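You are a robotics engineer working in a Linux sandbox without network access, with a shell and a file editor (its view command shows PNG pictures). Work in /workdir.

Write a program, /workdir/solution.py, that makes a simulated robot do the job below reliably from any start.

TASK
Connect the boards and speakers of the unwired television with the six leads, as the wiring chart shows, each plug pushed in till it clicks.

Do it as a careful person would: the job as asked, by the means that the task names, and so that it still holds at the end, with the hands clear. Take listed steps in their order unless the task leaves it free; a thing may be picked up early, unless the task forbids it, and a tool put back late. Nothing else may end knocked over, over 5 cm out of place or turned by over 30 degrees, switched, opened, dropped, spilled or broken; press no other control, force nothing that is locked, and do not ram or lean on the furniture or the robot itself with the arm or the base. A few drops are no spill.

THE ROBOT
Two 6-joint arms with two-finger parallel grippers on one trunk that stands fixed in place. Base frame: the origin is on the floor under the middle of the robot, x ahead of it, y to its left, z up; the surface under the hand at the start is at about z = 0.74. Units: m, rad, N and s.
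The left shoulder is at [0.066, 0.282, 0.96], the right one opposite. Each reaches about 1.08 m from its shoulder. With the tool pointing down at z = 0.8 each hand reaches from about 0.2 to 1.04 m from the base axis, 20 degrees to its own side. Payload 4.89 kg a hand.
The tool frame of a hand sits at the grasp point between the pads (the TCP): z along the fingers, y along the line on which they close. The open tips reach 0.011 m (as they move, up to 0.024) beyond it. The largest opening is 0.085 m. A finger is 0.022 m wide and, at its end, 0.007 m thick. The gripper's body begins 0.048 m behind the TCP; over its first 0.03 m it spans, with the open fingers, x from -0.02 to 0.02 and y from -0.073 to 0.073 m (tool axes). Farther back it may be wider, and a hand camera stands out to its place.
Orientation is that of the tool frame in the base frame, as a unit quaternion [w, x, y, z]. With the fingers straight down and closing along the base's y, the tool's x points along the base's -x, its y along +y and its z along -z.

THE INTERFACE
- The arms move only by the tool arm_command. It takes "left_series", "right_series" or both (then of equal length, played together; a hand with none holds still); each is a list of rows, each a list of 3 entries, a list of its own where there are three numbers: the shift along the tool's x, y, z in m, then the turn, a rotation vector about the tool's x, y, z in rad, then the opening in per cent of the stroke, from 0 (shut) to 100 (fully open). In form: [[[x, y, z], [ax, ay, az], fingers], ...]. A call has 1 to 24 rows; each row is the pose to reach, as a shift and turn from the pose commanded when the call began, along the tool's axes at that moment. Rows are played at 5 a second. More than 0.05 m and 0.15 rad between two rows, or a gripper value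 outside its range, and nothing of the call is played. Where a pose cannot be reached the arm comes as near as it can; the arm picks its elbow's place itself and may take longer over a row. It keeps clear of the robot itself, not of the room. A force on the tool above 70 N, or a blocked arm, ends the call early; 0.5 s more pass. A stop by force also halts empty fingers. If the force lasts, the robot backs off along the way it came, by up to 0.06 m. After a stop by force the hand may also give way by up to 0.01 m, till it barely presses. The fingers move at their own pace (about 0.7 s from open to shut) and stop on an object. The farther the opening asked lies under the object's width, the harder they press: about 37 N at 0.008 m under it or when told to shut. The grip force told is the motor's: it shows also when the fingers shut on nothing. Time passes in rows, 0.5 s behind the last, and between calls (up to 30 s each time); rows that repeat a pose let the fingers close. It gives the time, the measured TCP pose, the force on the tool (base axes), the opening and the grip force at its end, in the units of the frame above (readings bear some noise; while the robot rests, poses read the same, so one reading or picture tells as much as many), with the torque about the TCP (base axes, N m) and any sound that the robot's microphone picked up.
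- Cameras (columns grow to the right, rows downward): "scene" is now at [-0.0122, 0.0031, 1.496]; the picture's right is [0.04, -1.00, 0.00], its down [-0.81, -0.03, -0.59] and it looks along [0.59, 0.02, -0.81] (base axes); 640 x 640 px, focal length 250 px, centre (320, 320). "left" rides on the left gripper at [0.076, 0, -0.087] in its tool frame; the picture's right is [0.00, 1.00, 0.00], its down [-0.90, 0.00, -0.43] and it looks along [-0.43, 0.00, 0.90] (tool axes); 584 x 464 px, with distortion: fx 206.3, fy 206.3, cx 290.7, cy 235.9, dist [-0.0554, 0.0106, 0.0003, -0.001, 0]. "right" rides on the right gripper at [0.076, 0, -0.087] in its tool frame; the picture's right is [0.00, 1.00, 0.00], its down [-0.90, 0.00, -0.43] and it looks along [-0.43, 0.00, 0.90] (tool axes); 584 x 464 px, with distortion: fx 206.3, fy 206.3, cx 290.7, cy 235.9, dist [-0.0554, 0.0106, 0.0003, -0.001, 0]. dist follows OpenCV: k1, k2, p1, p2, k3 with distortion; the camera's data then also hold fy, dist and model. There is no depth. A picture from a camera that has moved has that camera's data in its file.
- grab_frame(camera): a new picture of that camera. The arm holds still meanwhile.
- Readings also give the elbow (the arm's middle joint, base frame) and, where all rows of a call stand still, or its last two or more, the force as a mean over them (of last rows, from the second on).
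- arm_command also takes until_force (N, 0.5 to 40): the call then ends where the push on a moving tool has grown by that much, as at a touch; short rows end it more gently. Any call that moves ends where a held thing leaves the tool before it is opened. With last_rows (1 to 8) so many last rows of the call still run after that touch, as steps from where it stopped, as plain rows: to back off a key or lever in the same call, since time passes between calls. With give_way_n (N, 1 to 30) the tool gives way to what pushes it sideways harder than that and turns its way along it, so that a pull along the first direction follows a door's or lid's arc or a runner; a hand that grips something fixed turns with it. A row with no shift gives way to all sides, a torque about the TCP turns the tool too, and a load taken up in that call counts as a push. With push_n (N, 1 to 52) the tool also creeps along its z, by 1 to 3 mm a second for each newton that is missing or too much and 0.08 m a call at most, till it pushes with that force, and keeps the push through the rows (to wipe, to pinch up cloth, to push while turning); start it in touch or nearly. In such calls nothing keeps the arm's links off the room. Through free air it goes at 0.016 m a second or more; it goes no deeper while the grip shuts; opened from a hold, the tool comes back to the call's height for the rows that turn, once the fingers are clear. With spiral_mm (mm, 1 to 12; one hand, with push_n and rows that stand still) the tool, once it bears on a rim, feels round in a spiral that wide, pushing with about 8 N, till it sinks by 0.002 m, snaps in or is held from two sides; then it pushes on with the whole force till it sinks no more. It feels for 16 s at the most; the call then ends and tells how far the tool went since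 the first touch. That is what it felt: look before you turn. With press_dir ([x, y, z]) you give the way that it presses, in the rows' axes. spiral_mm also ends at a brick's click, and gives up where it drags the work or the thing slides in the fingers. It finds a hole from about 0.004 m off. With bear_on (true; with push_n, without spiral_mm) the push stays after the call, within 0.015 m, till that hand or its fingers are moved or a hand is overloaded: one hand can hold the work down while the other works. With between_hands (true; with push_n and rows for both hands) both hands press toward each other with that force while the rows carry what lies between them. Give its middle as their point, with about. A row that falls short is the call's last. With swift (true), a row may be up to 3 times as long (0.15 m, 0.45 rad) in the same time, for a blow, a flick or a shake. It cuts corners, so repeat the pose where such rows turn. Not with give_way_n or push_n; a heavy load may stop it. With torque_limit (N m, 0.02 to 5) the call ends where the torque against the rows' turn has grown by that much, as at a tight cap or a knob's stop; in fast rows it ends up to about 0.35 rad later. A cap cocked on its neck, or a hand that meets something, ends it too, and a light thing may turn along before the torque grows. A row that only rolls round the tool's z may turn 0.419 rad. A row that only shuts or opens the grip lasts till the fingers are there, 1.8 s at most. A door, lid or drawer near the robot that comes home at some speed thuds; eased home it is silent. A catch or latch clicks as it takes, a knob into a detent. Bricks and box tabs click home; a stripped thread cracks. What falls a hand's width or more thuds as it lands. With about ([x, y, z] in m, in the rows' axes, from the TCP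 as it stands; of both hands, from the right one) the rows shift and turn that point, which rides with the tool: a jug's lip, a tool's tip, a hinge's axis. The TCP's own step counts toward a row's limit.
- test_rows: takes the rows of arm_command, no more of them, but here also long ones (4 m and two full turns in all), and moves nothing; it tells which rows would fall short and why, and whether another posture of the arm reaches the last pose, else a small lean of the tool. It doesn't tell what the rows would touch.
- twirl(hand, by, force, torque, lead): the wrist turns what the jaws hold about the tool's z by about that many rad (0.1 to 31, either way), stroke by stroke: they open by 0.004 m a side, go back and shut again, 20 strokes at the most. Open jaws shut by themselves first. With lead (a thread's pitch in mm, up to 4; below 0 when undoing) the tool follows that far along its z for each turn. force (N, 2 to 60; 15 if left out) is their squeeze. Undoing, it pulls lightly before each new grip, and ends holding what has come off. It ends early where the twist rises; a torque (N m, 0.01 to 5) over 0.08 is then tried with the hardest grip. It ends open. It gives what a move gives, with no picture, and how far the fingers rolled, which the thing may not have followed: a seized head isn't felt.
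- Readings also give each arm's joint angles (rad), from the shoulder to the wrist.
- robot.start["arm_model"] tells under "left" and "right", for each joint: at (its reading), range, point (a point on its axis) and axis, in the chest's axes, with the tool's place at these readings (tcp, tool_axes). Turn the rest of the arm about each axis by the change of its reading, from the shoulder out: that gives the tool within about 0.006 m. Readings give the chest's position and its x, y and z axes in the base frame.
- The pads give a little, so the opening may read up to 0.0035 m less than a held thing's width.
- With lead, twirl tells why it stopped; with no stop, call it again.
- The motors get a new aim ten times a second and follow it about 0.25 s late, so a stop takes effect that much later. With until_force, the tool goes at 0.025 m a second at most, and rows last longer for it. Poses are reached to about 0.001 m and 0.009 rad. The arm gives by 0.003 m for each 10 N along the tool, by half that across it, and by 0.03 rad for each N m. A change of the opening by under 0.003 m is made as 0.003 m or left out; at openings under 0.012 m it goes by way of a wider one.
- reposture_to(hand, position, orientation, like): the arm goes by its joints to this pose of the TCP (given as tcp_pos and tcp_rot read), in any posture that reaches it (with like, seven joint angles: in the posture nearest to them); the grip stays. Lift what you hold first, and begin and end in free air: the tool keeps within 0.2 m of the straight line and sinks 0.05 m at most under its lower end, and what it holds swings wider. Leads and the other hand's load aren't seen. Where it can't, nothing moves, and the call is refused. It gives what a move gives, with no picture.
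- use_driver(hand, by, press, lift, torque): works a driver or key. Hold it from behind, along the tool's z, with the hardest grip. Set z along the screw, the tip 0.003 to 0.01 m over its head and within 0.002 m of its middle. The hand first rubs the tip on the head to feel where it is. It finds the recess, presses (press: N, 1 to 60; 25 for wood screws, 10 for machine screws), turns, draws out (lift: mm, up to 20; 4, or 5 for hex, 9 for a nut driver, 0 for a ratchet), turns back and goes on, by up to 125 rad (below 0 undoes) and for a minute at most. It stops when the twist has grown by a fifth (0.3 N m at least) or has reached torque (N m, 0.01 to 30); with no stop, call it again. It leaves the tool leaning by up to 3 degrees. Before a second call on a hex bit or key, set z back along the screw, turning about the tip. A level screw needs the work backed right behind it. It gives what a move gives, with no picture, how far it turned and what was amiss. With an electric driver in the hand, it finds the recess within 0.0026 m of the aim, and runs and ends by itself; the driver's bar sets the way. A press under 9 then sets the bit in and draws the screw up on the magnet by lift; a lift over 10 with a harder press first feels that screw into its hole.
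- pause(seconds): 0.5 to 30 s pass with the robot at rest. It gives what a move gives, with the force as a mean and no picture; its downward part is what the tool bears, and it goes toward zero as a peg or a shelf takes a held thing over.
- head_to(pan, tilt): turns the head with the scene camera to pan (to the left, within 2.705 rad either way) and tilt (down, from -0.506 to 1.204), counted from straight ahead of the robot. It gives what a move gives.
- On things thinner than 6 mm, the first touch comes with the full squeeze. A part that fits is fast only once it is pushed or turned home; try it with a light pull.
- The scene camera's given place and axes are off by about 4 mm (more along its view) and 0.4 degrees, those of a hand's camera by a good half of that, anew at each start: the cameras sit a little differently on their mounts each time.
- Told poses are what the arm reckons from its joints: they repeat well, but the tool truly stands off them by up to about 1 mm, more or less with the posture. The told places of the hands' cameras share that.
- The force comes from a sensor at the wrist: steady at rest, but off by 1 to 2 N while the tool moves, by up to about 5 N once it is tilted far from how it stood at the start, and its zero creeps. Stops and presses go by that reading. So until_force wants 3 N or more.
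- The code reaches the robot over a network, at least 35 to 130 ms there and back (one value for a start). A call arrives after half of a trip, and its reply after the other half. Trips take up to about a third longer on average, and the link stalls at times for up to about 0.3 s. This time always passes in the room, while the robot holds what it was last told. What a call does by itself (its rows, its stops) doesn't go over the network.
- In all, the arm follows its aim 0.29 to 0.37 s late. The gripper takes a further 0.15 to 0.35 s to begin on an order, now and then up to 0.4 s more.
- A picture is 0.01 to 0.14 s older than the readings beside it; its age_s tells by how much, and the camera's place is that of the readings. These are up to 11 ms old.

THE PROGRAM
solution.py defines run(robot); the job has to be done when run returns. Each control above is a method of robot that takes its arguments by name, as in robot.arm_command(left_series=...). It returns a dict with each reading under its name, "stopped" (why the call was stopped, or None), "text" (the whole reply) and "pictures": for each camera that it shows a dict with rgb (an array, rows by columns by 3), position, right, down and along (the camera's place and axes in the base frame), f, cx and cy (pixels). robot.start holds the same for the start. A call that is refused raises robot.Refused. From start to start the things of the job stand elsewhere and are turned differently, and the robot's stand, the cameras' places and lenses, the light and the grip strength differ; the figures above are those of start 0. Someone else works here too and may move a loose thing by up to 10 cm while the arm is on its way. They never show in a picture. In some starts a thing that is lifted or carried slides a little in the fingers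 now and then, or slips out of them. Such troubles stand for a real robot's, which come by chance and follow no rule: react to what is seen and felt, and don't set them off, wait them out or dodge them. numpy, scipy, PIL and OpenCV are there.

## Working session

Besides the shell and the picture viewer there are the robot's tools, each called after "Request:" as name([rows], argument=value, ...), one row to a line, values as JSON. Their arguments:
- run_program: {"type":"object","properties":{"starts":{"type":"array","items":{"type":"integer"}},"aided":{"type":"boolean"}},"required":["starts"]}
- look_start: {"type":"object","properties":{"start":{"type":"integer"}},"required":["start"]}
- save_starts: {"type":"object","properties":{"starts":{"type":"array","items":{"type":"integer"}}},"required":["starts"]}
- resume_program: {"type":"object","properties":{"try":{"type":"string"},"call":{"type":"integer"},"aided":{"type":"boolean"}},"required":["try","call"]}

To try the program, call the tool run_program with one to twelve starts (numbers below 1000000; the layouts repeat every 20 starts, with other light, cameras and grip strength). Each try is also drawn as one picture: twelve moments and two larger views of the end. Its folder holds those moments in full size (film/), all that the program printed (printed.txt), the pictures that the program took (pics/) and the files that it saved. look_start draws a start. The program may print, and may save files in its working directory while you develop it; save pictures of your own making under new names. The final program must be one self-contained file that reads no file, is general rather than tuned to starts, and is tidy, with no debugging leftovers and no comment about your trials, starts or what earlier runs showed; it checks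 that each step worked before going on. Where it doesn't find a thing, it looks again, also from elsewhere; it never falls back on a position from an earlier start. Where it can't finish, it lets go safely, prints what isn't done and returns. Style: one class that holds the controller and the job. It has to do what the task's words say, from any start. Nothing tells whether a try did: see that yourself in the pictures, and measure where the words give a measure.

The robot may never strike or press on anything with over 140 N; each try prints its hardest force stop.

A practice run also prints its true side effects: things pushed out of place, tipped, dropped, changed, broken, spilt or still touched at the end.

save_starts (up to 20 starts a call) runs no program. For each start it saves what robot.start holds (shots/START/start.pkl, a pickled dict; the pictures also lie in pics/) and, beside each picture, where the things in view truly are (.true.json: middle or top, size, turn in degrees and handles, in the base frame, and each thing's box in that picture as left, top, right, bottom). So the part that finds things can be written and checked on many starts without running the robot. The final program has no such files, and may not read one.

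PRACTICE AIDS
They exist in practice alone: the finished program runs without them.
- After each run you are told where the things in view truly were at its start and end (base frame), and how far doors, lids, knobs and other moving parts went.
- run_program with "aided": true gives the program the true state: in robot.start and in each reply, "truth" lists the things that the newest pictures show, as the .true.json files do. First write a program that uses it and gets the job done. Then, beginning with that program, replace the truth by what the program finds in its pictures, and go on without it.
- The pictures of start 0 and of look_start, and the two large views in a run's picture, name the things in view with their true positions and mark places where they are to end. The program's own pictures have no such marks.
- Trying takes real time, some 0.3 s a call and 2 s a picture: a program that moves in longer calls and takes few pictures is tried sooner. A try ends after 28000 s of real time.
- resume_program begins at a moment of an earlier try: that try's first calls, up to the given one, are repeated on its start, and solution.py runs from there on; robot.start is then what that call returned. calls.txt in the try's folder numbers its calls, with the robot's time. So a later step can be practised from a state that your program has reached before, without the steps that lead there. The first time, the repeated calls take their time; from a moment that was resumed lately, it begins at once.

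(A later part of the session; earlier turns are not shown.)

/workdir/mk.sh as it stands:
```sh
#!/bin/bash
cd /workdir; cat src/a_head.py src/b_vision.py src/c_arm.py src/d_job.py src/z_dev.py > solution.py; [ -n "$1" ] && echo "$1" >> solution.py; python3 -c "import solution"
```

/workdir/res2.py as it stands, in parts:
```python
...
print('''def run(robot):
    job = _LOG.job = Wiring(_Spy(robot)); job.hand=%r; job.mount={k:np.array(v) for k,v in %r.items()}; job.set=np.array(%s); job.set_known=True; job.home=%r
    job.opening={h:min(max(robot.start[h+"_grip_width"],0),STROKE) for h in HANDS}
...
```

```bash
cd /workdir && cut -c1-140 runs/025_start107/log.txt; sed -i 's/    job = _LOG.job = Wiring(_Spy(robot)); job.hand/    _LOG.t0=time.time(); job = _LOG.job = Wiring(_Spy(robot)); job.hand/' res2.py; ./mk.sh "$(python3 res2.py 024_107 87 white 'globals()["CAP"]=1500')"
```

```text
1 c2 t514 L candidates white p1 ((0.43 <-133.3 -292.0 12.5|177.8 -0.0 0.0>) (0.23 <-121.5 -290.2 12.5|172.9 -0.0 0.0>) (0.23 <-121.4 -290.9 
2 c4 t519 L plug white p2 ((0.53 <-133.8 -290.5 8.1|178.8 -0.5 20.4>)) TRUE(-0,-1,1 p0)
3 c4 t519 L grasp left 1 0 0
4 c6 t523 L before white p3 ((0.57 <-133.8 -290.5 8.1|178.8 -0.5 20.4>))
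5 c6 t523 L plug white p3 ((0.54 <-133.8 -290.4 7.6|178.4 -0.4 19.9>)) TRUE(-0,-0,2 p0)
6 c8 t528 L touch 11.99
   Trouble: something is in the fingers' way at the white plug
7 c10 t531 L candidates white p4 ((0.51 <-133.7 -289.2 12.5|177.7 -0.0 0.0>) (0.51 <-133.7 -289.5 12.5|178.8 -0.0 0.0>) (0.26 <-124.3 -289.3
8 c12 t535 L plug white p5 ((0.54 <-133.8 -290.0 6.7|178.2 0.1 17.4>)) TRUE(-0,0,2 p0)
9 c12 t535 L grasp left 1 0 cable
10 c14 t539 L before white p6 ((0.58 <-133.8 -290.0 6.7|178.2 0.1 17.4>))
11 c14 t539 L plug white p6 ((0.55 <-133.9 -290.4 8.2|178.4 -0.6 19.9>)) TRUE(-0,-1,1 p0)
12 c17 t546 L touch 2.72
13 c19 t549 L width 3.60
14 c21 t553 L stage white
15 c24 t564 L width 3.60
   CAP
call 216 (before the look), home {'key board', 'left speaker', 'main KEYS', 'LED board', 'LED outlet', 'main LEFT'}
```

Request:
resume_program(try="024_start107", call=216, aided=true)

```text
start 107: the program ran to its end; ended at 726 s after 94 calls; force stops 0; side effects: none; picture: runs/026_start107/film.png
truly, at the start (base frame, m): white lead middle [0.688, -0.243, 0.751]; white lead plug middle [0.593, -0.245, 0.752], turned 1.0 degrees; white lead plug middle [0.782, -0.242, 0.752], turned 180.0 degrees; red lead middle [0.69, 0.37, 0.751]; red lead plug middle [0.573, 0.37, 0.752], turned 0.0 degrees; red lead plug middle [0.807, 0.37, 0.752], turned -180.0 degrees; yellow lead middle [0.69, 0.43, 0.751]; yellow lead plug middle [0.586, 0.43, 0.752], turned 5.0 degrees; yellow lead plug middle [0.794, 0.43, 0.752], turned 175.0 degrees; grey lead middle [0.689, -0.303, 0.751]; grey lead plug middle [0.582, -0.305, 0.752], turned -1.0 degrees; grey lead plug middle [0.795, -0.301, 0.752], turned -178.0 degrees; blue lead middle [0.689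, -0.358, 0.75]; blue lead plug middle [0.553, -0.36, 0.752], turned -5.0 degrees; blue lead plug middle [0.826, -0.356, 0.752], turned -180.0 degrees; green lead middle [0.69, 0.49, 0.751]
truly, at the end (base frame, m): white lead middle [0.769, 0.085, 0.773]; white lead plug middle [0.788, 0.009, 0.778], turned -134.0 degrees; white lead plug middle [0.808, 0.12, 0.778], turned -14.0 degrees; red lead middle [0.69, 0.37, 0.751]; red lead plug middle [0.573, 0.37, 0.752], turned 3.0 degrees; red lead plug middle [0.807, 0.37, 0.752], turned 176.0 degrees; yellow lead middle [0.665, 0.186, 0.772]; grey lead middle [0.672, 0.086, 0.773]; grey lead plug middle [0.703, 0.009, 0.778], turned 106.0 degrees; blue lead middle [0.67, 0.135, 0.769]; blue lead plug middle [0.602, 0.215, 0.778], turned 148.0 degrees; blue lead plug middle [0.666, 0.009, 0.778], turned -51.0 degrees; green lead middle [0.69, 0.49, 0.751]; green lead plug middle [0.606, 0.49, 0.752], turned 0.0 degrees; unwired television middle [0.7, 0.08, 0.773], turned -90.0 degrees; wiring board middle [0.69, 0.17, 0.744], turned -90.0 degrees
something is in the fingers' way at the white plug 8
```

```bash
cd /workdir; python3 brief.py 026_107 | cut -c1-220
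```

```text
== 026_107
1 c2 L white [0.41] L+0 {0.53 -134,-290,8,179,0,21 T-0,-0,2 p0} tch12.2
  Trouble: something is in the fingers' way at the white plug
7 c10 L white [0.52] L+0rcable {0.55 -134,-290,8,179,0,20 T-0,-1,1 p0} tch2.6 w4 STAGE
16 c36 L white [0.34] L+0 {0.43 -265,-185,3,-90 T0,-1,2 p0} tch0.9 w27 held0.35(1.1 T-1,-0,1 p-1) PANEL0.49(1.7,1.0) roof6.7/-1 0:11!
29 c69 L white [0.41] L+0 {0.35 51,115,25,110 T1,0,3 p0} tch2.8 w27 held0.21(1.3 T-1,-1,0 p0) board0.42(-0.4,1.2) roof6.7/0 0:13!
```

```bash
cd /workdir && ./mk.sh "$(python3 res2.py 024_82 26 blue,yellow,grey,white 'globals()["CAP"]=2000')"
```

```text
call 80 (before the look), home {'left speaker'}
```

Request:
resume_program(try="024_start82", call=80, aided=true)

```text
start 82: the program ran to its end; ended at 845 s after 279 calls; force stops 0; side effects: none; picture: runs/027_start82/film.png
truly, at the start (base frame, m): white lead middle [0.829, -0.282, 0.751]; white lead plug middle [0.735, -0.283, 0.752], turned 1.0 degrees; white lead plug middle [0.923, -0.281, 0.752], turned 180.0 degrees; red lead middle [0.84, 0.32, 0.751]; red lead plug middle [0.723, 0.32, 0.752], turned 0.0 degrees; red lead plug middle [0.957, 0.32, 0.752], turned -180.0 degrees; yellow lead middle [0.84, 0.38, 0.751]; yellow lead plug middle [0.736, 0.38, 0.752], turned 5.0 degrees; yellow lead plug middle [0.944, 0.38, 0.752], turned 175.0 degrees; grey lead middle [0.83, -0.342, 0.751]; grey lead plug middle [0.723, -0.343, 0.752], turned -2.0 degrees; grey lead plug middle [0.936, -0.341, 0.752], turned -178.0 degrees; blue lead middle [0.83, -0.397, 0.75]; blue lead plug middle [0.694, -0.398, 0.752], turned -5.0 degrees; blue lead plug middle [0.967, -0.395, 0.752], turned 180.0 degrees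; green lead plug middle [0.756, 0.44, 0.752], turned 1.0 degrees
truly, at the end (base frame, m): white lead middle [0.924, 0.035, 0.775]; white lead plug middle [0.942, -0.042, 0.778], turned 67.0 degrees; white lead plug middle [0.963, 0.069, 0.778], turned 174.0 degrees; red lead middle [0.84, 0.32, 0.751]; red lead plug middle [0.957, 0.32, 0.752], turned 178.0 degrees; yellow lead middle [0.821, 0.136, 0.772]; yellow lead plug middle [0.866, 0.151, 0.778], turned -89.0 degrees; grey lead middle [0.827, 0.036, 0.773]; grey lead plug middle [0.741, 0.051, 0.778], turned 177.0 degrees; grey lead plug middle [0.857, -0.041, 0.778], turned -59.0 degrees; blue lead middle [0.825, 0.085, 0.769]; blue lead plug middle [0.758, 0.166, 0.778], turned 53.0 degrees; blue lead plug middle [0.82, -0.041, 0.778], turned 4.0 degrees; unwired television middle [0.855, 0.03, 0.773], turned -91.0 degrees; wiring board middle [0.84, 0.12, 0.744], turned -90.0 degrees; wiring chart middle [1.123, 0.018, 0.873], turned -90.0 degrees
the white plug does not come up freely 8
```

```bash
cd /workdir; python3 brief.py 027_82 | cut -c1-220
```

```text
== 027_82
1 c2 L blue [0.35] L+25 {0.33 66,-7,27,-99 T0,0,1 p0} tch1.5 w11 HIGH held0.25(0.3 T-1,-1,1 p0)  LEFT0.42(0.2,1.5) roof6.2/-2 0:10!
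14 c29 L yellow [0.47] L+0 {0.40 -115,350,10,-179 T0,-0,2 p0} tch1.7 w15 held0.28(1.0 T-1,0,0 p0) board0.37(1.0,1.3) roof7.3/3 0:11!
27 c61 L yellow [0.44] L-0 {0.36 -60,-26,27,-93 T0,0,1 p0} tch1.0 w15 held0.12(-0.6 T1,0,0 p0) utlet0.33(-1.1,-0.1) roof6.9/-3 -1:7!
39 c89 R grey [0.42] R+-10 {0.42 -125,-373,11,-180 T0,-0,1 p0} tch1.0 w19 held0.18(1.6 T-1,-0,-0 p-5) board0.39(-0.2,-0.0) roof6.7/-4 1:10!
52 c122 R grey [0.30] L--15 {0.30 104,-14,27,-14 T-1,-0,1 p0} tch1.0 w19 held0.18(-2.2 T0,0,0 p0)  KEYS0.39(-1.7,-0.4) roof6.9/-0 0:9!
64 c154 R white [0.49] R+0 {0.51 -114,-315,11,-179 T0,-0,1 p0} tch1.7 w27 STAGE
73 c180 R white [0.53] R-40 {0.45 -265,-185,3,-91 T1,-0,2 p0} tch1.3 w27 held0.28(-0.3 T0,0,-0 p0) PANEL0.30(0.5,0.8) roof7.6/-2 -0:11!
86 c217 L white [0.44] L+5 {0.44 53,115,27,110 T-0,1,1 p0} tch0.8 w27 STAGE
94 c238 L white [0.46] L+15 {0.44 109,93,28,35,4,-7 T0,0,1 p3} tch0.5 w27
  ! c249 stopped in row 7 (left hand): the held thing left the tool; the commanded pose is now the  []
  Trouble: the white plug does not come up freely
101 c253 L white [0.53] L+15 {0.44 112,90,28,30 T0,-0,2 p3} tch0.6 w28 held0.19(0.5 T-1,-1,2 p3) board0.49(-0.6,0.3) roof7.2/0 0:15 r2:9 y3:12 p7:2!
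```

```bash
cd /workdir && cat mk.sh && wc -l src/*.py && cat src/a_head.py
```

```text
#!/bin/bash
cd /workdir; cat src/a_head.py src/b_vision.py src/c_arm.py src/d_job.py src/z_dev.py > solution.py; [ -n "$1" ] && echo "$1" >> solution.py; python3 -c "import solution"
   66 src/a_head.py
  283 src/b_vision.py
   93 src/c_arm.py
  560 src/d_job.py
   73 src/y_collect.py
   62 src/z_dev.py
 1137 total
"""Wires the television: six leads, twelve plugs, each pushed home till it clicks.

Plugs, sockets, the set and the fingers are modelled as coloured boxes and found by
comparing the colour steps across their edges with the pictures. Poses are 4x4 matrices
in metres. A plug's frame sits in the front face of its body, x along the nose and z
through the crimps; it equals the frame of its socket when the plug is home.
"""
from functools import lru_cache
from itertools import product
from types import SimpleNamespace

import cv2
import numpy as np
from scipy.spatial.transform import Rotation

MM = 0.001
DEG = np.pi / 180

# Heights over the table (mm) of the surfaces on which a plug can lie, and of the socket axes.
MAT, CHASSIS, BOARD, SOCKET_AXIS = 8, 23, 33, 37.7
TABLE_Z = 0.74
TRAVEL_Z = TABLE_Z + 0.115
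HANDS = ("left", "right")
STROKE = 0.085
HANG = 0.085  # How far behind a held plug the other one hangs.
CHART_X, STAGE_X = 150, -265  # Behind the set stands the chart; before it the table is free (set's frame, mm).
ROCKING = {"roll": 4 * DEG, "yaw": 2.5 * DEG, "pitch": 4 * DEG}
TRIES, ROUNDS, TIME_LIMIT = 14, 3, 5000

# Socket mouths in the set's frame: x, y (mm) and the heading (degrees) in which a plug enters.
SOCKETS = {
    "source board": (117, 40, 0),
    "main PANEL": (92, -75, -90),
    "main SUPPLY": (48, -75, -90),
    "main KEYS": (7, -75, -90),
    "main LEFT": (-30, -75, -90),
    "main RIGHT": (-64, -75, -90),
    "right speaker": (-120, -75, -90),
    "key board": (-114, 20, 180),
    "left speaker": (-98, 135, 180),
    "LED board": (-58, 190, 90),
    "LED outlet": (14, 125, 90),
    "supply outlet": (62, 125, 90),
}

# The wiring chart, in the order of work; sizes and places in mm in the set's frame. A lead is
# first looked for beside the set at y = `beside`. While its first socket is plugged, the free
# plug lies at `rest`.
LEADS = {
    "blue": SimpleNamespace(width=11, length=254, beside=-440, rest=(97, -25), sockets=("left speaker", "main LEFT")),
    "yellow": SimpleNamespace(width=15, length=190, beside=350, rest=(-62, -15), sockets=("LED board", "LED outlet")),
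    "grey": SimpleNamespace(width=19, length=195, beside=-390, rest=(88, -12), sockets=("key board", "main KEYS")),
    "white": SimpleNamespace(width=27, length=170, beside=-330, rest=(50, 95), sockets=("main PANEL", "source board")),
    "red": SimpleNamespace(width=23, length=216, beside=290, rest=(-112, -28), sockets=("supply outlet", "main SUPPLY")),
    "green": SimpleNamespace(width=11, length=150, beside=410, rest=(-78, 88), sockets=("main RIGHT", "right speaker")),
}

COLOURS = {
    "plastic": (205, 198, 192), "crimps": (140, 135, 132), "socket": (205, 195, 180), "slot": (85, 78, 68),
    "red": (160, 48, 45), "yellow": (180, 145, 40), "green": (45, 120, 62), "blue": (40, 58, 135),
    "grey": (105, 105, 103), "white": (200, 198, 194), "steel": (165, 162, 172), "board": (70, 115, 68),
    "paper board": (145, 115, 65), "pale board": (160, 155, 152), "black": (38, 38, 40),
    "pad": (30, 30, 31), "finger": (70, 70, 72),
}
TEXTURED = ("crimps", "slot", "board", "paper board")
HUE_GAIN = 1.5
```

```bash
cd /workdir && cat src/b_vision.py
```

```text
def frame(xyz=(0, 0, 0), yaw=0.0, pitch=0.0, roll=0.0):
    pose = np.eye(4)
    pose[:3, :3] = Rotation.from_euler("ZYX", [yaw, pitch, roll]).as_matrix()
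    pose[:3, 3] = xyz
    return pose


def angles(pose):
    """Yaw, pitch and roll of a pose."""
    return (np.arctan2(pose[1, 0], pose[0, 0]), -np.arcsin(np.clip(pose[2, 0], -1, 1)),
            np.arctan2(pose[2, 1], pose[2, 2]))


def shifted(pose, shift):
    moved = pose.copy()
    moved[:3, 3] += shift
    return moved


def apply(pose, points):
    return np.asarray(points) @ pose[:3, :3].T + pose[:3, 3]


def wrap(angle):
    return (angle + np.pi) % (2 * np.pi) - np.pi


def distance(a, b):
    return np.linalg.norm(a[:3, 3] - b[:3, 3])


# A model is a list of boxes: (colour, x from, x to, y from, y to, z from, z to), in mm.

def cable_width(colour):
    return 1.8 + LEADS[colour].width / 12


def plug_model(colour):
    half, cable = LEADS[colour].width / 2, cable_width(colour) / 2
    return [("plastic", -14, 0, -half, half, -4.5, 4.5),
            ("plastic", 0, 5.8, 2 - half, half - 2, -2.7, 2.7),
            (colour, -13.6, -10.7, -half - 0.1, half + 0.1, -4.6, 4.6),
            ("crimps", -7.8, -2.3, 3.9 - half, half - 3.9, 4.4, 4.55),
            (colour, -24, -14, -cable, cable, -1.4, 1.4)]


def socket_model(name, gap=None):
    """A socket; with a gap (mm), also its plug, that far short of home."""
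    colour = next(colour for colour, lead in LEADS.items() if name in lead.sockets)
    half = LEADS[colour].width / 2 + 0.1
    boxes = [("socket", 0, 8.4, -half, half, 3.2, 4.7), ("slot", 0, 6.4, -1.3, 1.3, 4.6, 4.75)]
    if gap is not None:
        boxes += [(shade, back - gap, front - gap, *span) for shade, back, front, *span in plug_model(colour)]
    return boxes


def socket_frame(name):
    x, y, heading = SOCKETS[name]
    return frame(np.array([x, y, SOCKET_AXIS]) * MM, heading * DEG)


def set_model(home=None):
    """The television's big parts; with `home`, also its sockets, and plugs in those named."""
    boxes = [("steel", -140, 143, -240, 240, 20, CHASSIS), ("board", -81, 109, -230, -75, 31.4, BOARD),
             ("paper board", -11, 89, 125, 230, 31.4, BOARD), ("pale board", -76, -40, 190, 232, 31.4, BOARD),
             ("board", -139, -114, -8, 48, 31.4, BOARD), ("black", -136, -111, 92, 178, CHASSIS, 45),
             ("black", -136, -111, -178, -92, CHASSIS, 45), ("black", -111, -98, 124, 146, CHASSIS, BOARD),
             ("black", -131, -109, -92, -75, CHASSIS, BOARD), ("black", 121, 143, -150, 150, CHASSIS, 25),
             ("black", 117, 128, 21, 59, CHASSIS, BOARD), ("black", 20, 46, -178, -152, BOARD, 43)]
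    for name in SOCKETS if home is not None else ():
        for colour, *span in socket_model(name, 0 if name in home else None):
            ends = apply(socket_frame(name), np.reshape(span, (3, 2)).T * MM) / MM
            boxes.append((colour, *np.sort(ends, axis=0).T.ravel()))
    return boxes


def ground(x, y):
    """Height (mm) of the surface at a place (mm) in the set's frame."""
    tops = [box[6] for box in set_model(()) if box[1] <= x <= box[2] and box[3] <= y <= box[4]]
    return max(tops, default=MAT if abs(x) < 175 else 0)


def finger_model():
    """The wide open fingers in the tool's frame."""
    boxes = []
    for side in (-1, 1):
        boxes += [("pad", -10.6, 10.8, *sorted((side * 42.7, side * 44.3)), -24.8, 9.8),
                  ("finger", -10.8, 11, *sorted((side * 44.3, side * 49.6)), -25, 10),
                  ("pad", -9, 8, *sorted((side * 46, side * 56)), -50, -2)]
    return boxes


def tones(rgb):
    """Log colours with the hue stressed against the brightness."""
    log = np.log(np.float32(rgb) + 10)
    return log + HUE_GAIN * (log - log.mean(-1, keepdims=True))


def edge_pairs(model, eye, gap, count):
    """Pairs of points, `gap` apart as seen from `eye`, with the colour step expected between them."""
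    rng = np.random.default_rng(0)
    spans = np.array([box[1:] for box in model], float).reshape(-1, 3, 2) * MM
    names = [box[0] for box in model]
    tries = count * 30
    picked = spans[rng.integers(len(model), size=tries)]
    middles = rng.uniform(picked[..., 0] - gap, picked[..., 1] + gap)
    across = np.cross(middles - eye, rng.normal(size=(tries, 3)))
    across *= gap / 2 / np.linalg.norm(across, axis=1, keepdims=True)
    rays = np.stack([middles + across, middles - across]) - eye
    crossings = (spans - eye[:, None]) / rays[:, :, None, :, None]
    entries = crossings.min(-1)
    depths = np.where(entries.max(-1) < crossings.max(-1).min(-1), entries.max(-1), np.inf)
    hit, box = np.isfinite(depths.min(-1)), depths.argmin(-1)
    face = np.take_along_axis(entries.argmax(-1), box[..., None], -1)[..., 0]
    shade = tones([COLOURS[name] for name in names])[box]
    step = shade[0] - shade[1]
    plain = ~np.isin(names, TEXTURED)[box[0]]
    kinds = [hit[0] & ~hit[1], hit.all(0) & (np.linalg.norm(step, axis=1) > 0.2),
             hit.all(0) & (box[0] == box[1]) & (face[0] == face[1]) & plain]
    edges = np.r_[np.flatnonzero(kinds[0]), np.flatnonzero(kinds[1])[::2]]
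    edges, flats = rng.permutation(edges)[:count], np.flatnonzero(kinds[2])[:count // 3]
    keep = np.r_[edges, flats]
    kind = np.argmax(kinds, axis=0)[keep]
    step = np.where(kind[:, None] == 1, step[keep], shade[0, keep] - np.log(110.0))
    size = np.linalg.norm(step, axis=1)
    return SimpleNamespace(points=eye + rays[:, keep] * depths.min(-1).min(0)[keep, None], kind=kind,
                           way=np.float32(step / size[:, None]), size=np.float32(size),
                           weight=np.float32(np.where(kind == 2, -0.6 / max(len(flats), 1), 1 / len(edges))))


def agreement(step, kind, way, size):
    """How well seen colour steps fit an outline (kind 0), a known edge (1) or break a plain face (2)."""
    seen = np.sqrt(np.einsum("...i,...i", step, step))
    along = np.einsum("...i,...i", step, way)
    match = along - 0.6 * np.sqrt(np.maximum(seen ** 2 - along ** 2, 0))
    contrast = seen / (seen + 0.25)
    value = np.where(kind == 1, match / (np.abs(match) + 0.35 * size),
                     np.where((kind == 0) & (along < 0), 0.5 * contrast, contrast))
    return np.nan_to_num(value)


def pixels(view, local):
    """Pixel columns and rows of points given in the camera's frame."""
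    depth = np.maximum(local[..., 2], 0.005)
    x, y = local[..., 0] / depth, local[..., 1] / depth
    k1, k2, p1, p2, k3 = view.dist
    r2 = np.minimum(x * x + y * y, 4)
    radial = 1 + r2 * (k1 + r2 * (k2 + r2 * k3))
    return (np.float32(view.cx + view.fx * (x * radial + 2 * p1 * x * y + p2 * (r2 + 2 * x * x))),
            np.float32(view.cy + view.fy * (y * radial + p1 * (r2 + 2 * y * y) + 2 * p2 * x * y)))


def shades(view, local):
    """Log colours at a table of points in the camera's frame; NaN where nothing can be seen."""
    return cv2.remap(view.log, *pixels(view, local), cv2.INTER_LINEAR, borderValue=(np.nan,) * 3)


def make_view(picture, pose=None):
    """A picture with its camera's pose: the told one, unless a better one is given."""
    if pose is None:
        pose = np.eye(4)
        pose[:3] = np.column_stack([picture["right"], picture["down"], picture["along"], picture["position"]])
    smooth = cv2.GaussianBlur(np.float32(picture["rgb"]), (0, 0), 0.5)
    return SimpleNamespace(pose=pose, log=tones(smooth), fx=picture["f"],
                           fy=picture.get("fy", picture["f"]), cx=picture["cx"], cy=picture["cy"],
                           dist=[float(k) for k in picture.get("dist", [0] * 5)])


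def blank_gripper(view, tool, opening):
    """Marks the pixels that the hand's own fingers and body cover."""
    half, tip = opening / 2 / MM, fingertip(opening) / MM
    mask = np.zeros(view.log.shape[:2], np.uint8)
    parts = [[(11, half, half + 7.5, tip), (11, half, half + 7.5, tip - 38)],
             [(9, half + 3, half + 12, tip - 22), (12, half + 1, half + 22, tip - 40)],
             [(14, half + 1, half + 26, tip - 44), (20, 8, 62, -66)],
             [(16, 0, 45, -56), (40, 0, 62, -84)]]
    for side in (-1, 1):
        for part in parts:
            corners = [(x, side * y, z) for wide, *ys, z in part for x in (-wide, wide) for y in ys]
            outline = pixels(view, apply(np.linalg.inv(view.pose) @ tool, np.array(corners) * MM))
            cv2.fillConvexPoly(mask, cv2.convexHull(np.int32(np.round(np.column_stack(outline)))), 1)
    view.log[mask > 0] = np.nan


def fingertip(opening):
    """How far the fingertips reach beyond the TCP at this opening."""
    return np.sqrt(0.05715 ** 2 - (opening / 2 - 0.0049) ** 2) - 0.0327


@lru_cache(maxsize=None)
def distant_pairs(model, way, gap, count):
    return edge_pairs(model, np.array(way) + 0.01, gap, count)


def scan(view, model, middle, reach, turns, gap, keep, count=150):
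    """The best poses of a model, turned in each of the given ways, within `reach` of a level place."""
    cell = gap / 2.5
    margin = int(max(abs(v) for box in model for v in box[1:]) * 1.4 * MM / cell) + 5
    span = 2 * int(reach / cell)
    ticks = (np.arange(span + 2 * margin) - span / 2 - margin) * cell
    image = shades(view, apply(np.linalg.inv(view.pose), middle + np.stack(np.broadcast_arrays(ticks[:, None], ticks, 0), -1)))
    sight = view.pose[:3, 3] - middle
    sight /= np.linalg.norm(sight)
    maps, totals = {}, np.zeros((len(turns), span, span), np.float32)
    for total, turn in zip(totals, turns):
        pairs = distant_pairs(tuple(model), tuple(np.round(5 * sight @ turn[:3, :3])), gap, count)
        points = apply(turn, pairs.points)
        cells = np.round((points - points[..., 2:] * sight / sight[2])[..., :2] / cell).astype(int)
        for (i, j), (m, n), *edge, weight in zip(*cells, pairs.kind, pairs.way, pairs.size, pairs.weight):
            key = (i - m, j - n, edge[0], edge[2] if edge[0] == 1 else 0, edge[1][0] > 0)
            if key not in maps:
                maps[key] = agreement(image - np.roll(image, key[:2], (0, 1)), *edge)
            total += weight * maps[key][margin + i:margin + i + span, margin + j:margin + j + span]
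    best = totals.max(0)
    peaks = sorted(map(tuple, np.argwhere(best == cv2.dilate(best, np.ones((7, 7))))), key=lambda peak: -best[peak])
    return [(float(best[i, j]), shifted(turns[totals[:, i, j].argmax()], middle + [ticks[margin + i], ticks[margin + j], 0]))
            for i, j in peaks[:keep]]


def fit(views, model, start, spread, gap, count=250, rounds=10, pull=0.002):
    """Refines a pose; `spread` holds the doubt along (mm) and about (degrees) its own axes."""
    rng = np.random.default_rng(1)
    spread = np.array(spread) * np.repeat([MM, DEG], 3)
    to_camera = [np.linalg.inv(view.pose) @ start for view in views]
    pairs = [edge_pairs(model, np.linalg.inv(relative)[:3, 3], gap, count) for relative in to_camera]

    def poses_and_scores(samples):
        moves = np.tile(np.eye(4), (len(samples), 1, 1))
        moves[:, :3, :3] = Rotation.from_rotvec(samples[:, 3:] * spread[3:]).as_matrix()
        moves[:, :3, 3] = samples[:, :3] * spread[:3]
        total = 0
        for view, relative, pair in zip(views, to_camera, pairs):
            placed = np.float32(relative @ moves)
            local = np.float32(pair.points.reshape(-1, 3)) @ placed[:, :3, :3].swapaxes(1, 2) + placed[:, None, :3, 3]
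            near, far = np.split(shades(view, local), 2, axis=1)
            total = total + agreement(near - far, pair.kind, pair.way, pair.size) @ pair.weight
        return start @ moves, total / len(views)

    mean, scatter = np.zeros(6), np.diag(1.0 * (spread > 0))
    for _ in range(rounds):
        samples = rng.multivariate_normal(mean, scatter, 40 * np.count_nonzero(spread))
        scores = poses_and_scores(samples)[1] - pull * (samples ** 2).sum(1)
        elite = samples[np.argsort(-scores)[:len(samples) // 8]]
        mean, scatter = elite.mean(0), 0.75 * np.cov(elite.T) + 0.25 * scatter
    poses, scores = poses_and_scores(mean[None])
    return float(scores[0]), poses[0]


def fit_plug(views, colour, start):
    """Score and pose of a plug in several views; it counts as level unless a tilt fits clearly better."""
    model = plug_model(colour)
    pose = fit(views, model, frame(start[:3, 3], angles(start)[0]), (1.2, 1.2, 2.5, 0, 0, 6), 2.2 * MM)[1]
    level = fit(views, model, pose, (0.5, 0.5, 0.8, 0, 0, 2), 1.8 * MM)
    pose = fit(views, model, level[1], (1, 1, 2, 14, 14, 4), 2.2 * MM)[1]
    tilted = fit(views, model, pose, (0.5, 0.5, 1, 6, 6, 2), 1.8 * MM)
    return tilted if tilted[0] > level[0] + 0.025 else level


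def worn_colour(views, width, pose):
    """The lead whose colour the band and the cable of a plug show, if its top is plain plastic otherwise."""
    across = np.linspace(2 - width / 2, width / 2 - 2, 9)
    lines = [[(x, y, 4.5) for x in np.linspace(-9, -1.5, 9)] for y in across[[0, -1]]]
    lines += [[(x, y, 4.5) for y in across] for x in (-1.2, -9.3, -12.1)] + [[(x, 0, 0) for x in np.linspace(-24, -18, 9)]]
    seen = [shades(view, apply(np.linalg.inv(view.pose) @ pose, np.array(lines) * MM)) for view in views]
    seen = [np.median(tone, axis=1) for tone in seen if np.isfinite(tone).all() and tone[:4].mean(-1).std() < 0.11]
    if 2 * len(seen) < len(views):
        return ""
    steps = [tone[4:] - tone[2:4].max(0) for tone in seen]
    steps, choices = np.mean(steps, axis=0), []
    for colour in LEADS:
        full = tones(COLOURS[colour]) - tones(COLOURS["plastic"])
        shares = np.clip(steps @ full / (full @ full), 0.7 if colour == "grey" else 0.4, 1.2)
        miss = np.average(np.linalg.norm(steps - np.outer(shares, full), axis=1), weights=(2, 1))
        choices.append((miss, colour if miss < 0.35 + 0.22 * np.linalg.norm(full) else ""))
    return min(choices)[1]


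def overlap(view, plug, other):
    """Whether the bodies of two plugs cover each other in a view."""
    first, second = ((offset(pose, -7) - view.pose)[:3, 3] for pose in (plug, other))
    return np.linalg.norm(np.cross(first, second)) < 0.008 * np.linalg.norm(second)
```

```bash
cd /workdir && cat src/c_arm.py; cat src/z_dev.py
```

```text
def posture(hand, tool):
    """Pan, wrist roll and spare reach of an arm whose tool has this pose."""
    out = 1 if hand == "left" else -1
    wrist = tool[:3, 3] - 0.242 * tool[:3, 2] - (0.06, 0.42 * out, 0.96)
    pan = np.arctan2(wrist[1], wrist[0]) + out * np.arcsin(0.134 / max(np.hypot(*wrist[:2]), 0.134))
    ahead = np.array([np.cos(pan), np.sin(pan), 0])
    link = np.cross(tool[:3, 2], (-ahead[1], ahead[0], 0))
    link /= np.linalg.norm(link)
    joint = wrist - 0.1 * link
    return pan, np.arctan2(-link @ tool[:3, 1], -link @ tool[:3, 0]), 0.81 - np.hypot(joint @ ahead, joint[2])


def spare_reach(hand, tool):
    """How much farther an arm could reach, a little over this pose; below zero if its wrist is near a stop."""
    _, roll, spare = posture(hand, shifted(tool, (0, 0, 0.02)))
    return spare if abs(roll) < 2.96 else -1.0


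def within_reach(hand, tool):
    """The pose, drawn toward the arm's base as far as need be."""
    for _ in range(6):
        pan, _, spare = posture(hand, tool)
        tool = shifted(tool, min(spare, 0) * np.array([np.cos(pan), np.sin(pan), 0]))
    return tool


def heading(tool):
    return np.arctan2(tool[0, 1], -tool[1, 1])


def wrist_turn(hand, start, end):
    """The turn about the vertical between two tool poses that keeps the wrist off its stops."""
    (pan0, roll0, _), (pan1, roll1, _) = posture(hand, start), posture(hand, end)
    rough = pan1 - pan0 + roll1 - roll0
    return rough + wrap(heading(end) - heading(start) - rough)


def grasp(width, side, lean):
    """The tool's pose in the frame of a plug that it holds.

    The camera is over the nose (side 1) or over the cable (-1), and a positive lean puts the
    wrist behind the plug. The fingers stay clear of the ground and of the socket.
    """
    sin, cos = np.sin(lean), np.cos(lean)
    behind = min(22 * cos, 9.2 * cos / sin) - 11 * cos if lean > 0 else 11 * cos - 9.2 * sin / cos
    tips = np.array([-2.4 - behind, 0, 11 * abs(sin) - 3.7]) * MM
    tool = frame(pitch=-lean) @ frame(yaw=np.pi * (side < 0), roll=np.pi)
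    return shifted(tool, tips - fingertip(width * MM) * tool[:3, 2])


def path(hand, start, end, step=0.04, eased=False):
    """Tool poses along a straight line, at most `step` apart; eased, it starts and ends gently."""
    turn = wrist_turn(hand, start, end)
    tilt = Rotation.from_matrix(start[:3, :3].T @ (frame(yaw=-turn) @ end)[:3, :3]).as_rotvec()
    rows = max(distance(start, end) / step, (abs(turn) + np.linalg.norm(tilt)) / min(0.13, 6 * step + 0.02))
    count = int(max(1.6 * rows, 12) if eased else rows) + 1
    shares = np.arange(1, count + 1) / count
    poses = []
    for share in (1 - np.cos(np.pi * shares)) / 2 if eased else shares:
        pose = frame(start[:3, 3] + share * (end - start)[:3, 3], share * turn)
        pose[:3, :3] = pose[:3, :3] @ start[:3, :3] @ Rotation.from_rotvec(share * tilt).as_matrix()
        poses.append(within_reach(hand, pose))
    return poses


def at_height(pose, height):
    return shifted(pose, (0, 0, height - pose[2, 3]))


def offset(pose, x=0.0, y=0.0, z=0.0):
    """The pose shifted along its own axes by so many mm."""
    return pose @ frame(np.array([x, y, z]) * MM)


def touchdown(colour, rest, end):
    """The pose of a held plug, heading for `end`, at which the hanging plug lands at `rest`."""
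    dx, dy = (end[:3, 3] - rest)[:2]
    drop = 0.95 * np.sqrt(((LEADS[colour].length + 20) * MM) ** 2 - HANG ** 2)
    return frame(rest, np.arctan2(dy, dx)) @ frame((HANG, 0, drop))


def bend(anchor, plug, socket):
    """The turn that takes a plug to its socket without looping a cable whose other end is at `anchor`."""
    out, (dx, dy) = angles(anchor)[0] + np.pi, (socket - anchor)[:2, 3]
    chord = np.arctan2(dy, dx)
    half = (wrap(chord - out) + wrap(angles(socket)[0] - chord)) / 2
    return half - wrap(angles(plug)[0] - out - half)


def heard(reply, sound):
    return any(sound in line for line in reply.get("text", "").splitlines() if line.startswith("heard"))


import pickle, time, builtins
_LOG = SimpleNamespace(job=None, n=0, crops=[], t0=time.time(), pics=0, truth=[], calls=0, troubles=[], file=None)
def _out(*a):
    if _LOG.file is None: _LOG.file = open("log.txt", "w")
    builtins.print(*a, file=_LOG.file, flush=True)
def print(*a):
    _out("  ", *a); _LOG.troubles.append(" ".join(map(str, a)).replace("Trouble: ", "")[:70])
def _fmt(v):
    if isinstance(v, np.ndarray) and v.shape == (4, 4):
        return "<%s|%s>" % (" ".join("%.1f" % x for x in v[:3, 3] / MM), " ".join("%.1f" % (a / DEG) for a in angles(v)))
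    if isinstance(v, np.ndarray): return "[" + " ".join("%.2f" % x for x in v.ravel()) + "]"
    if isinstance(v, (float, np.floating)): return "%.2f" % v
    if isinstance(v, (list, tuple)): return "(" + " ".join(_fmt(x) for x in v) + ")"
    return str(v)
def note(tag, *args):
    job = _LOG.job
    if tag == "hang": return
    args = list(args); _LOG.n += 1
    if len(args) > 2 and isinstance(args[1], list) and args[1] and isinstance(args[1][0], SimpleNamespace):
        name, views, found = args[:3]
        pickle.dump((tag, name, [dict(vars(v), log=None) for v in views], found, job.set, job.hand, job.mount[job.hand]), open("n%03d.pkl" % _LOG.n, "wb"))
        rel = np.linalg.inv(job.set) if job.set is not None and tag != "held" else np.eye(4)
        args = [name, "p%d" % _LOG.pics, [(s, rel @ p) if len(args) == 3 else s for s, p in found]] + args[3:]
        if tag in ("plug", "held"):
            P = found[0][1] if tag == "plug" else job.tool() @ found[0][1]
            T = [t for t in _LOG.truth if t["name"] == name + " lead plug" and np.linalg.norm(t["centre"] - P[:3, 3]) < 0.03]
            if T: args.append("TRUE(%s p%d)" % (",".join("%.0f" % x for x in apply(np.linalg.inv(P), T[0]["centre"]) / MM + (4.1, 0, 0)), 90 - T[0]["tilt"]))
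    _out(_LOG.n, "c%d t%.0f" % (_LOG.calls, job.state["clock"]), job.hand[0].upper(), tag, *map(_fmt, args))
_mv = make_view
def make_view(picture, pose=None):
    v = _mv(picture, pose); v.rgb = picture["rgb"]; return v
_lk = Wiring.look
def _look(self):
    v = _lk(self); v.tool = self.tool(); v.opening = self.state[self.hand + "_grip_width"]; return v
Wiring.look = _look
CAP = 8000
class _Over(Exception): pass
class _Spy:
    def __init__(s, r): s.r = r; s.start = r.start; s.Refused = r.Refused
    def __getattr__(s, k):
        def f(**kw):
            if time.time() - _LOG.t0 > CAP: raise _Over()
            o = getattr(s.r, k)(**kw); _LOG.calls += 1; _LOG.pics += k == "grab_frame"
            if k == "grab_frame": _LOG.truth = o.get("truth", [])
            extra = [l[:90] for l in o["text"].split("\n") if l.startswith("heard") and l != "heard: snap" or "short" in l]
            if o.get("stopped") and "as much as was asked" not in o["stopped"] or extra:
                _out("   ! c%d" % _LOG.calls, (o.get("stopped") or "")[:90], extra)
                if any("pop" in l for l in extra): _LOG.troubles.append("POP")
            return o
        return f
def run(robot):
    job = _LOG.job = Wiring(_Spy(robot))
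    if globals().get("ONLY"):
        _cn = job.connect
        job.connect = lambda c: _cn(c) if c in ONLY else None
        globals()["ROUNDS"] = 1
    if globals().get("inject"): inject(job)
    try: job.run()
    except _Over: print("CAP")
    builtins.print(" | ".join(_LOG.troubles)[-700:], "| real %.0f s" % (time.time() - _LOG.t0))
```

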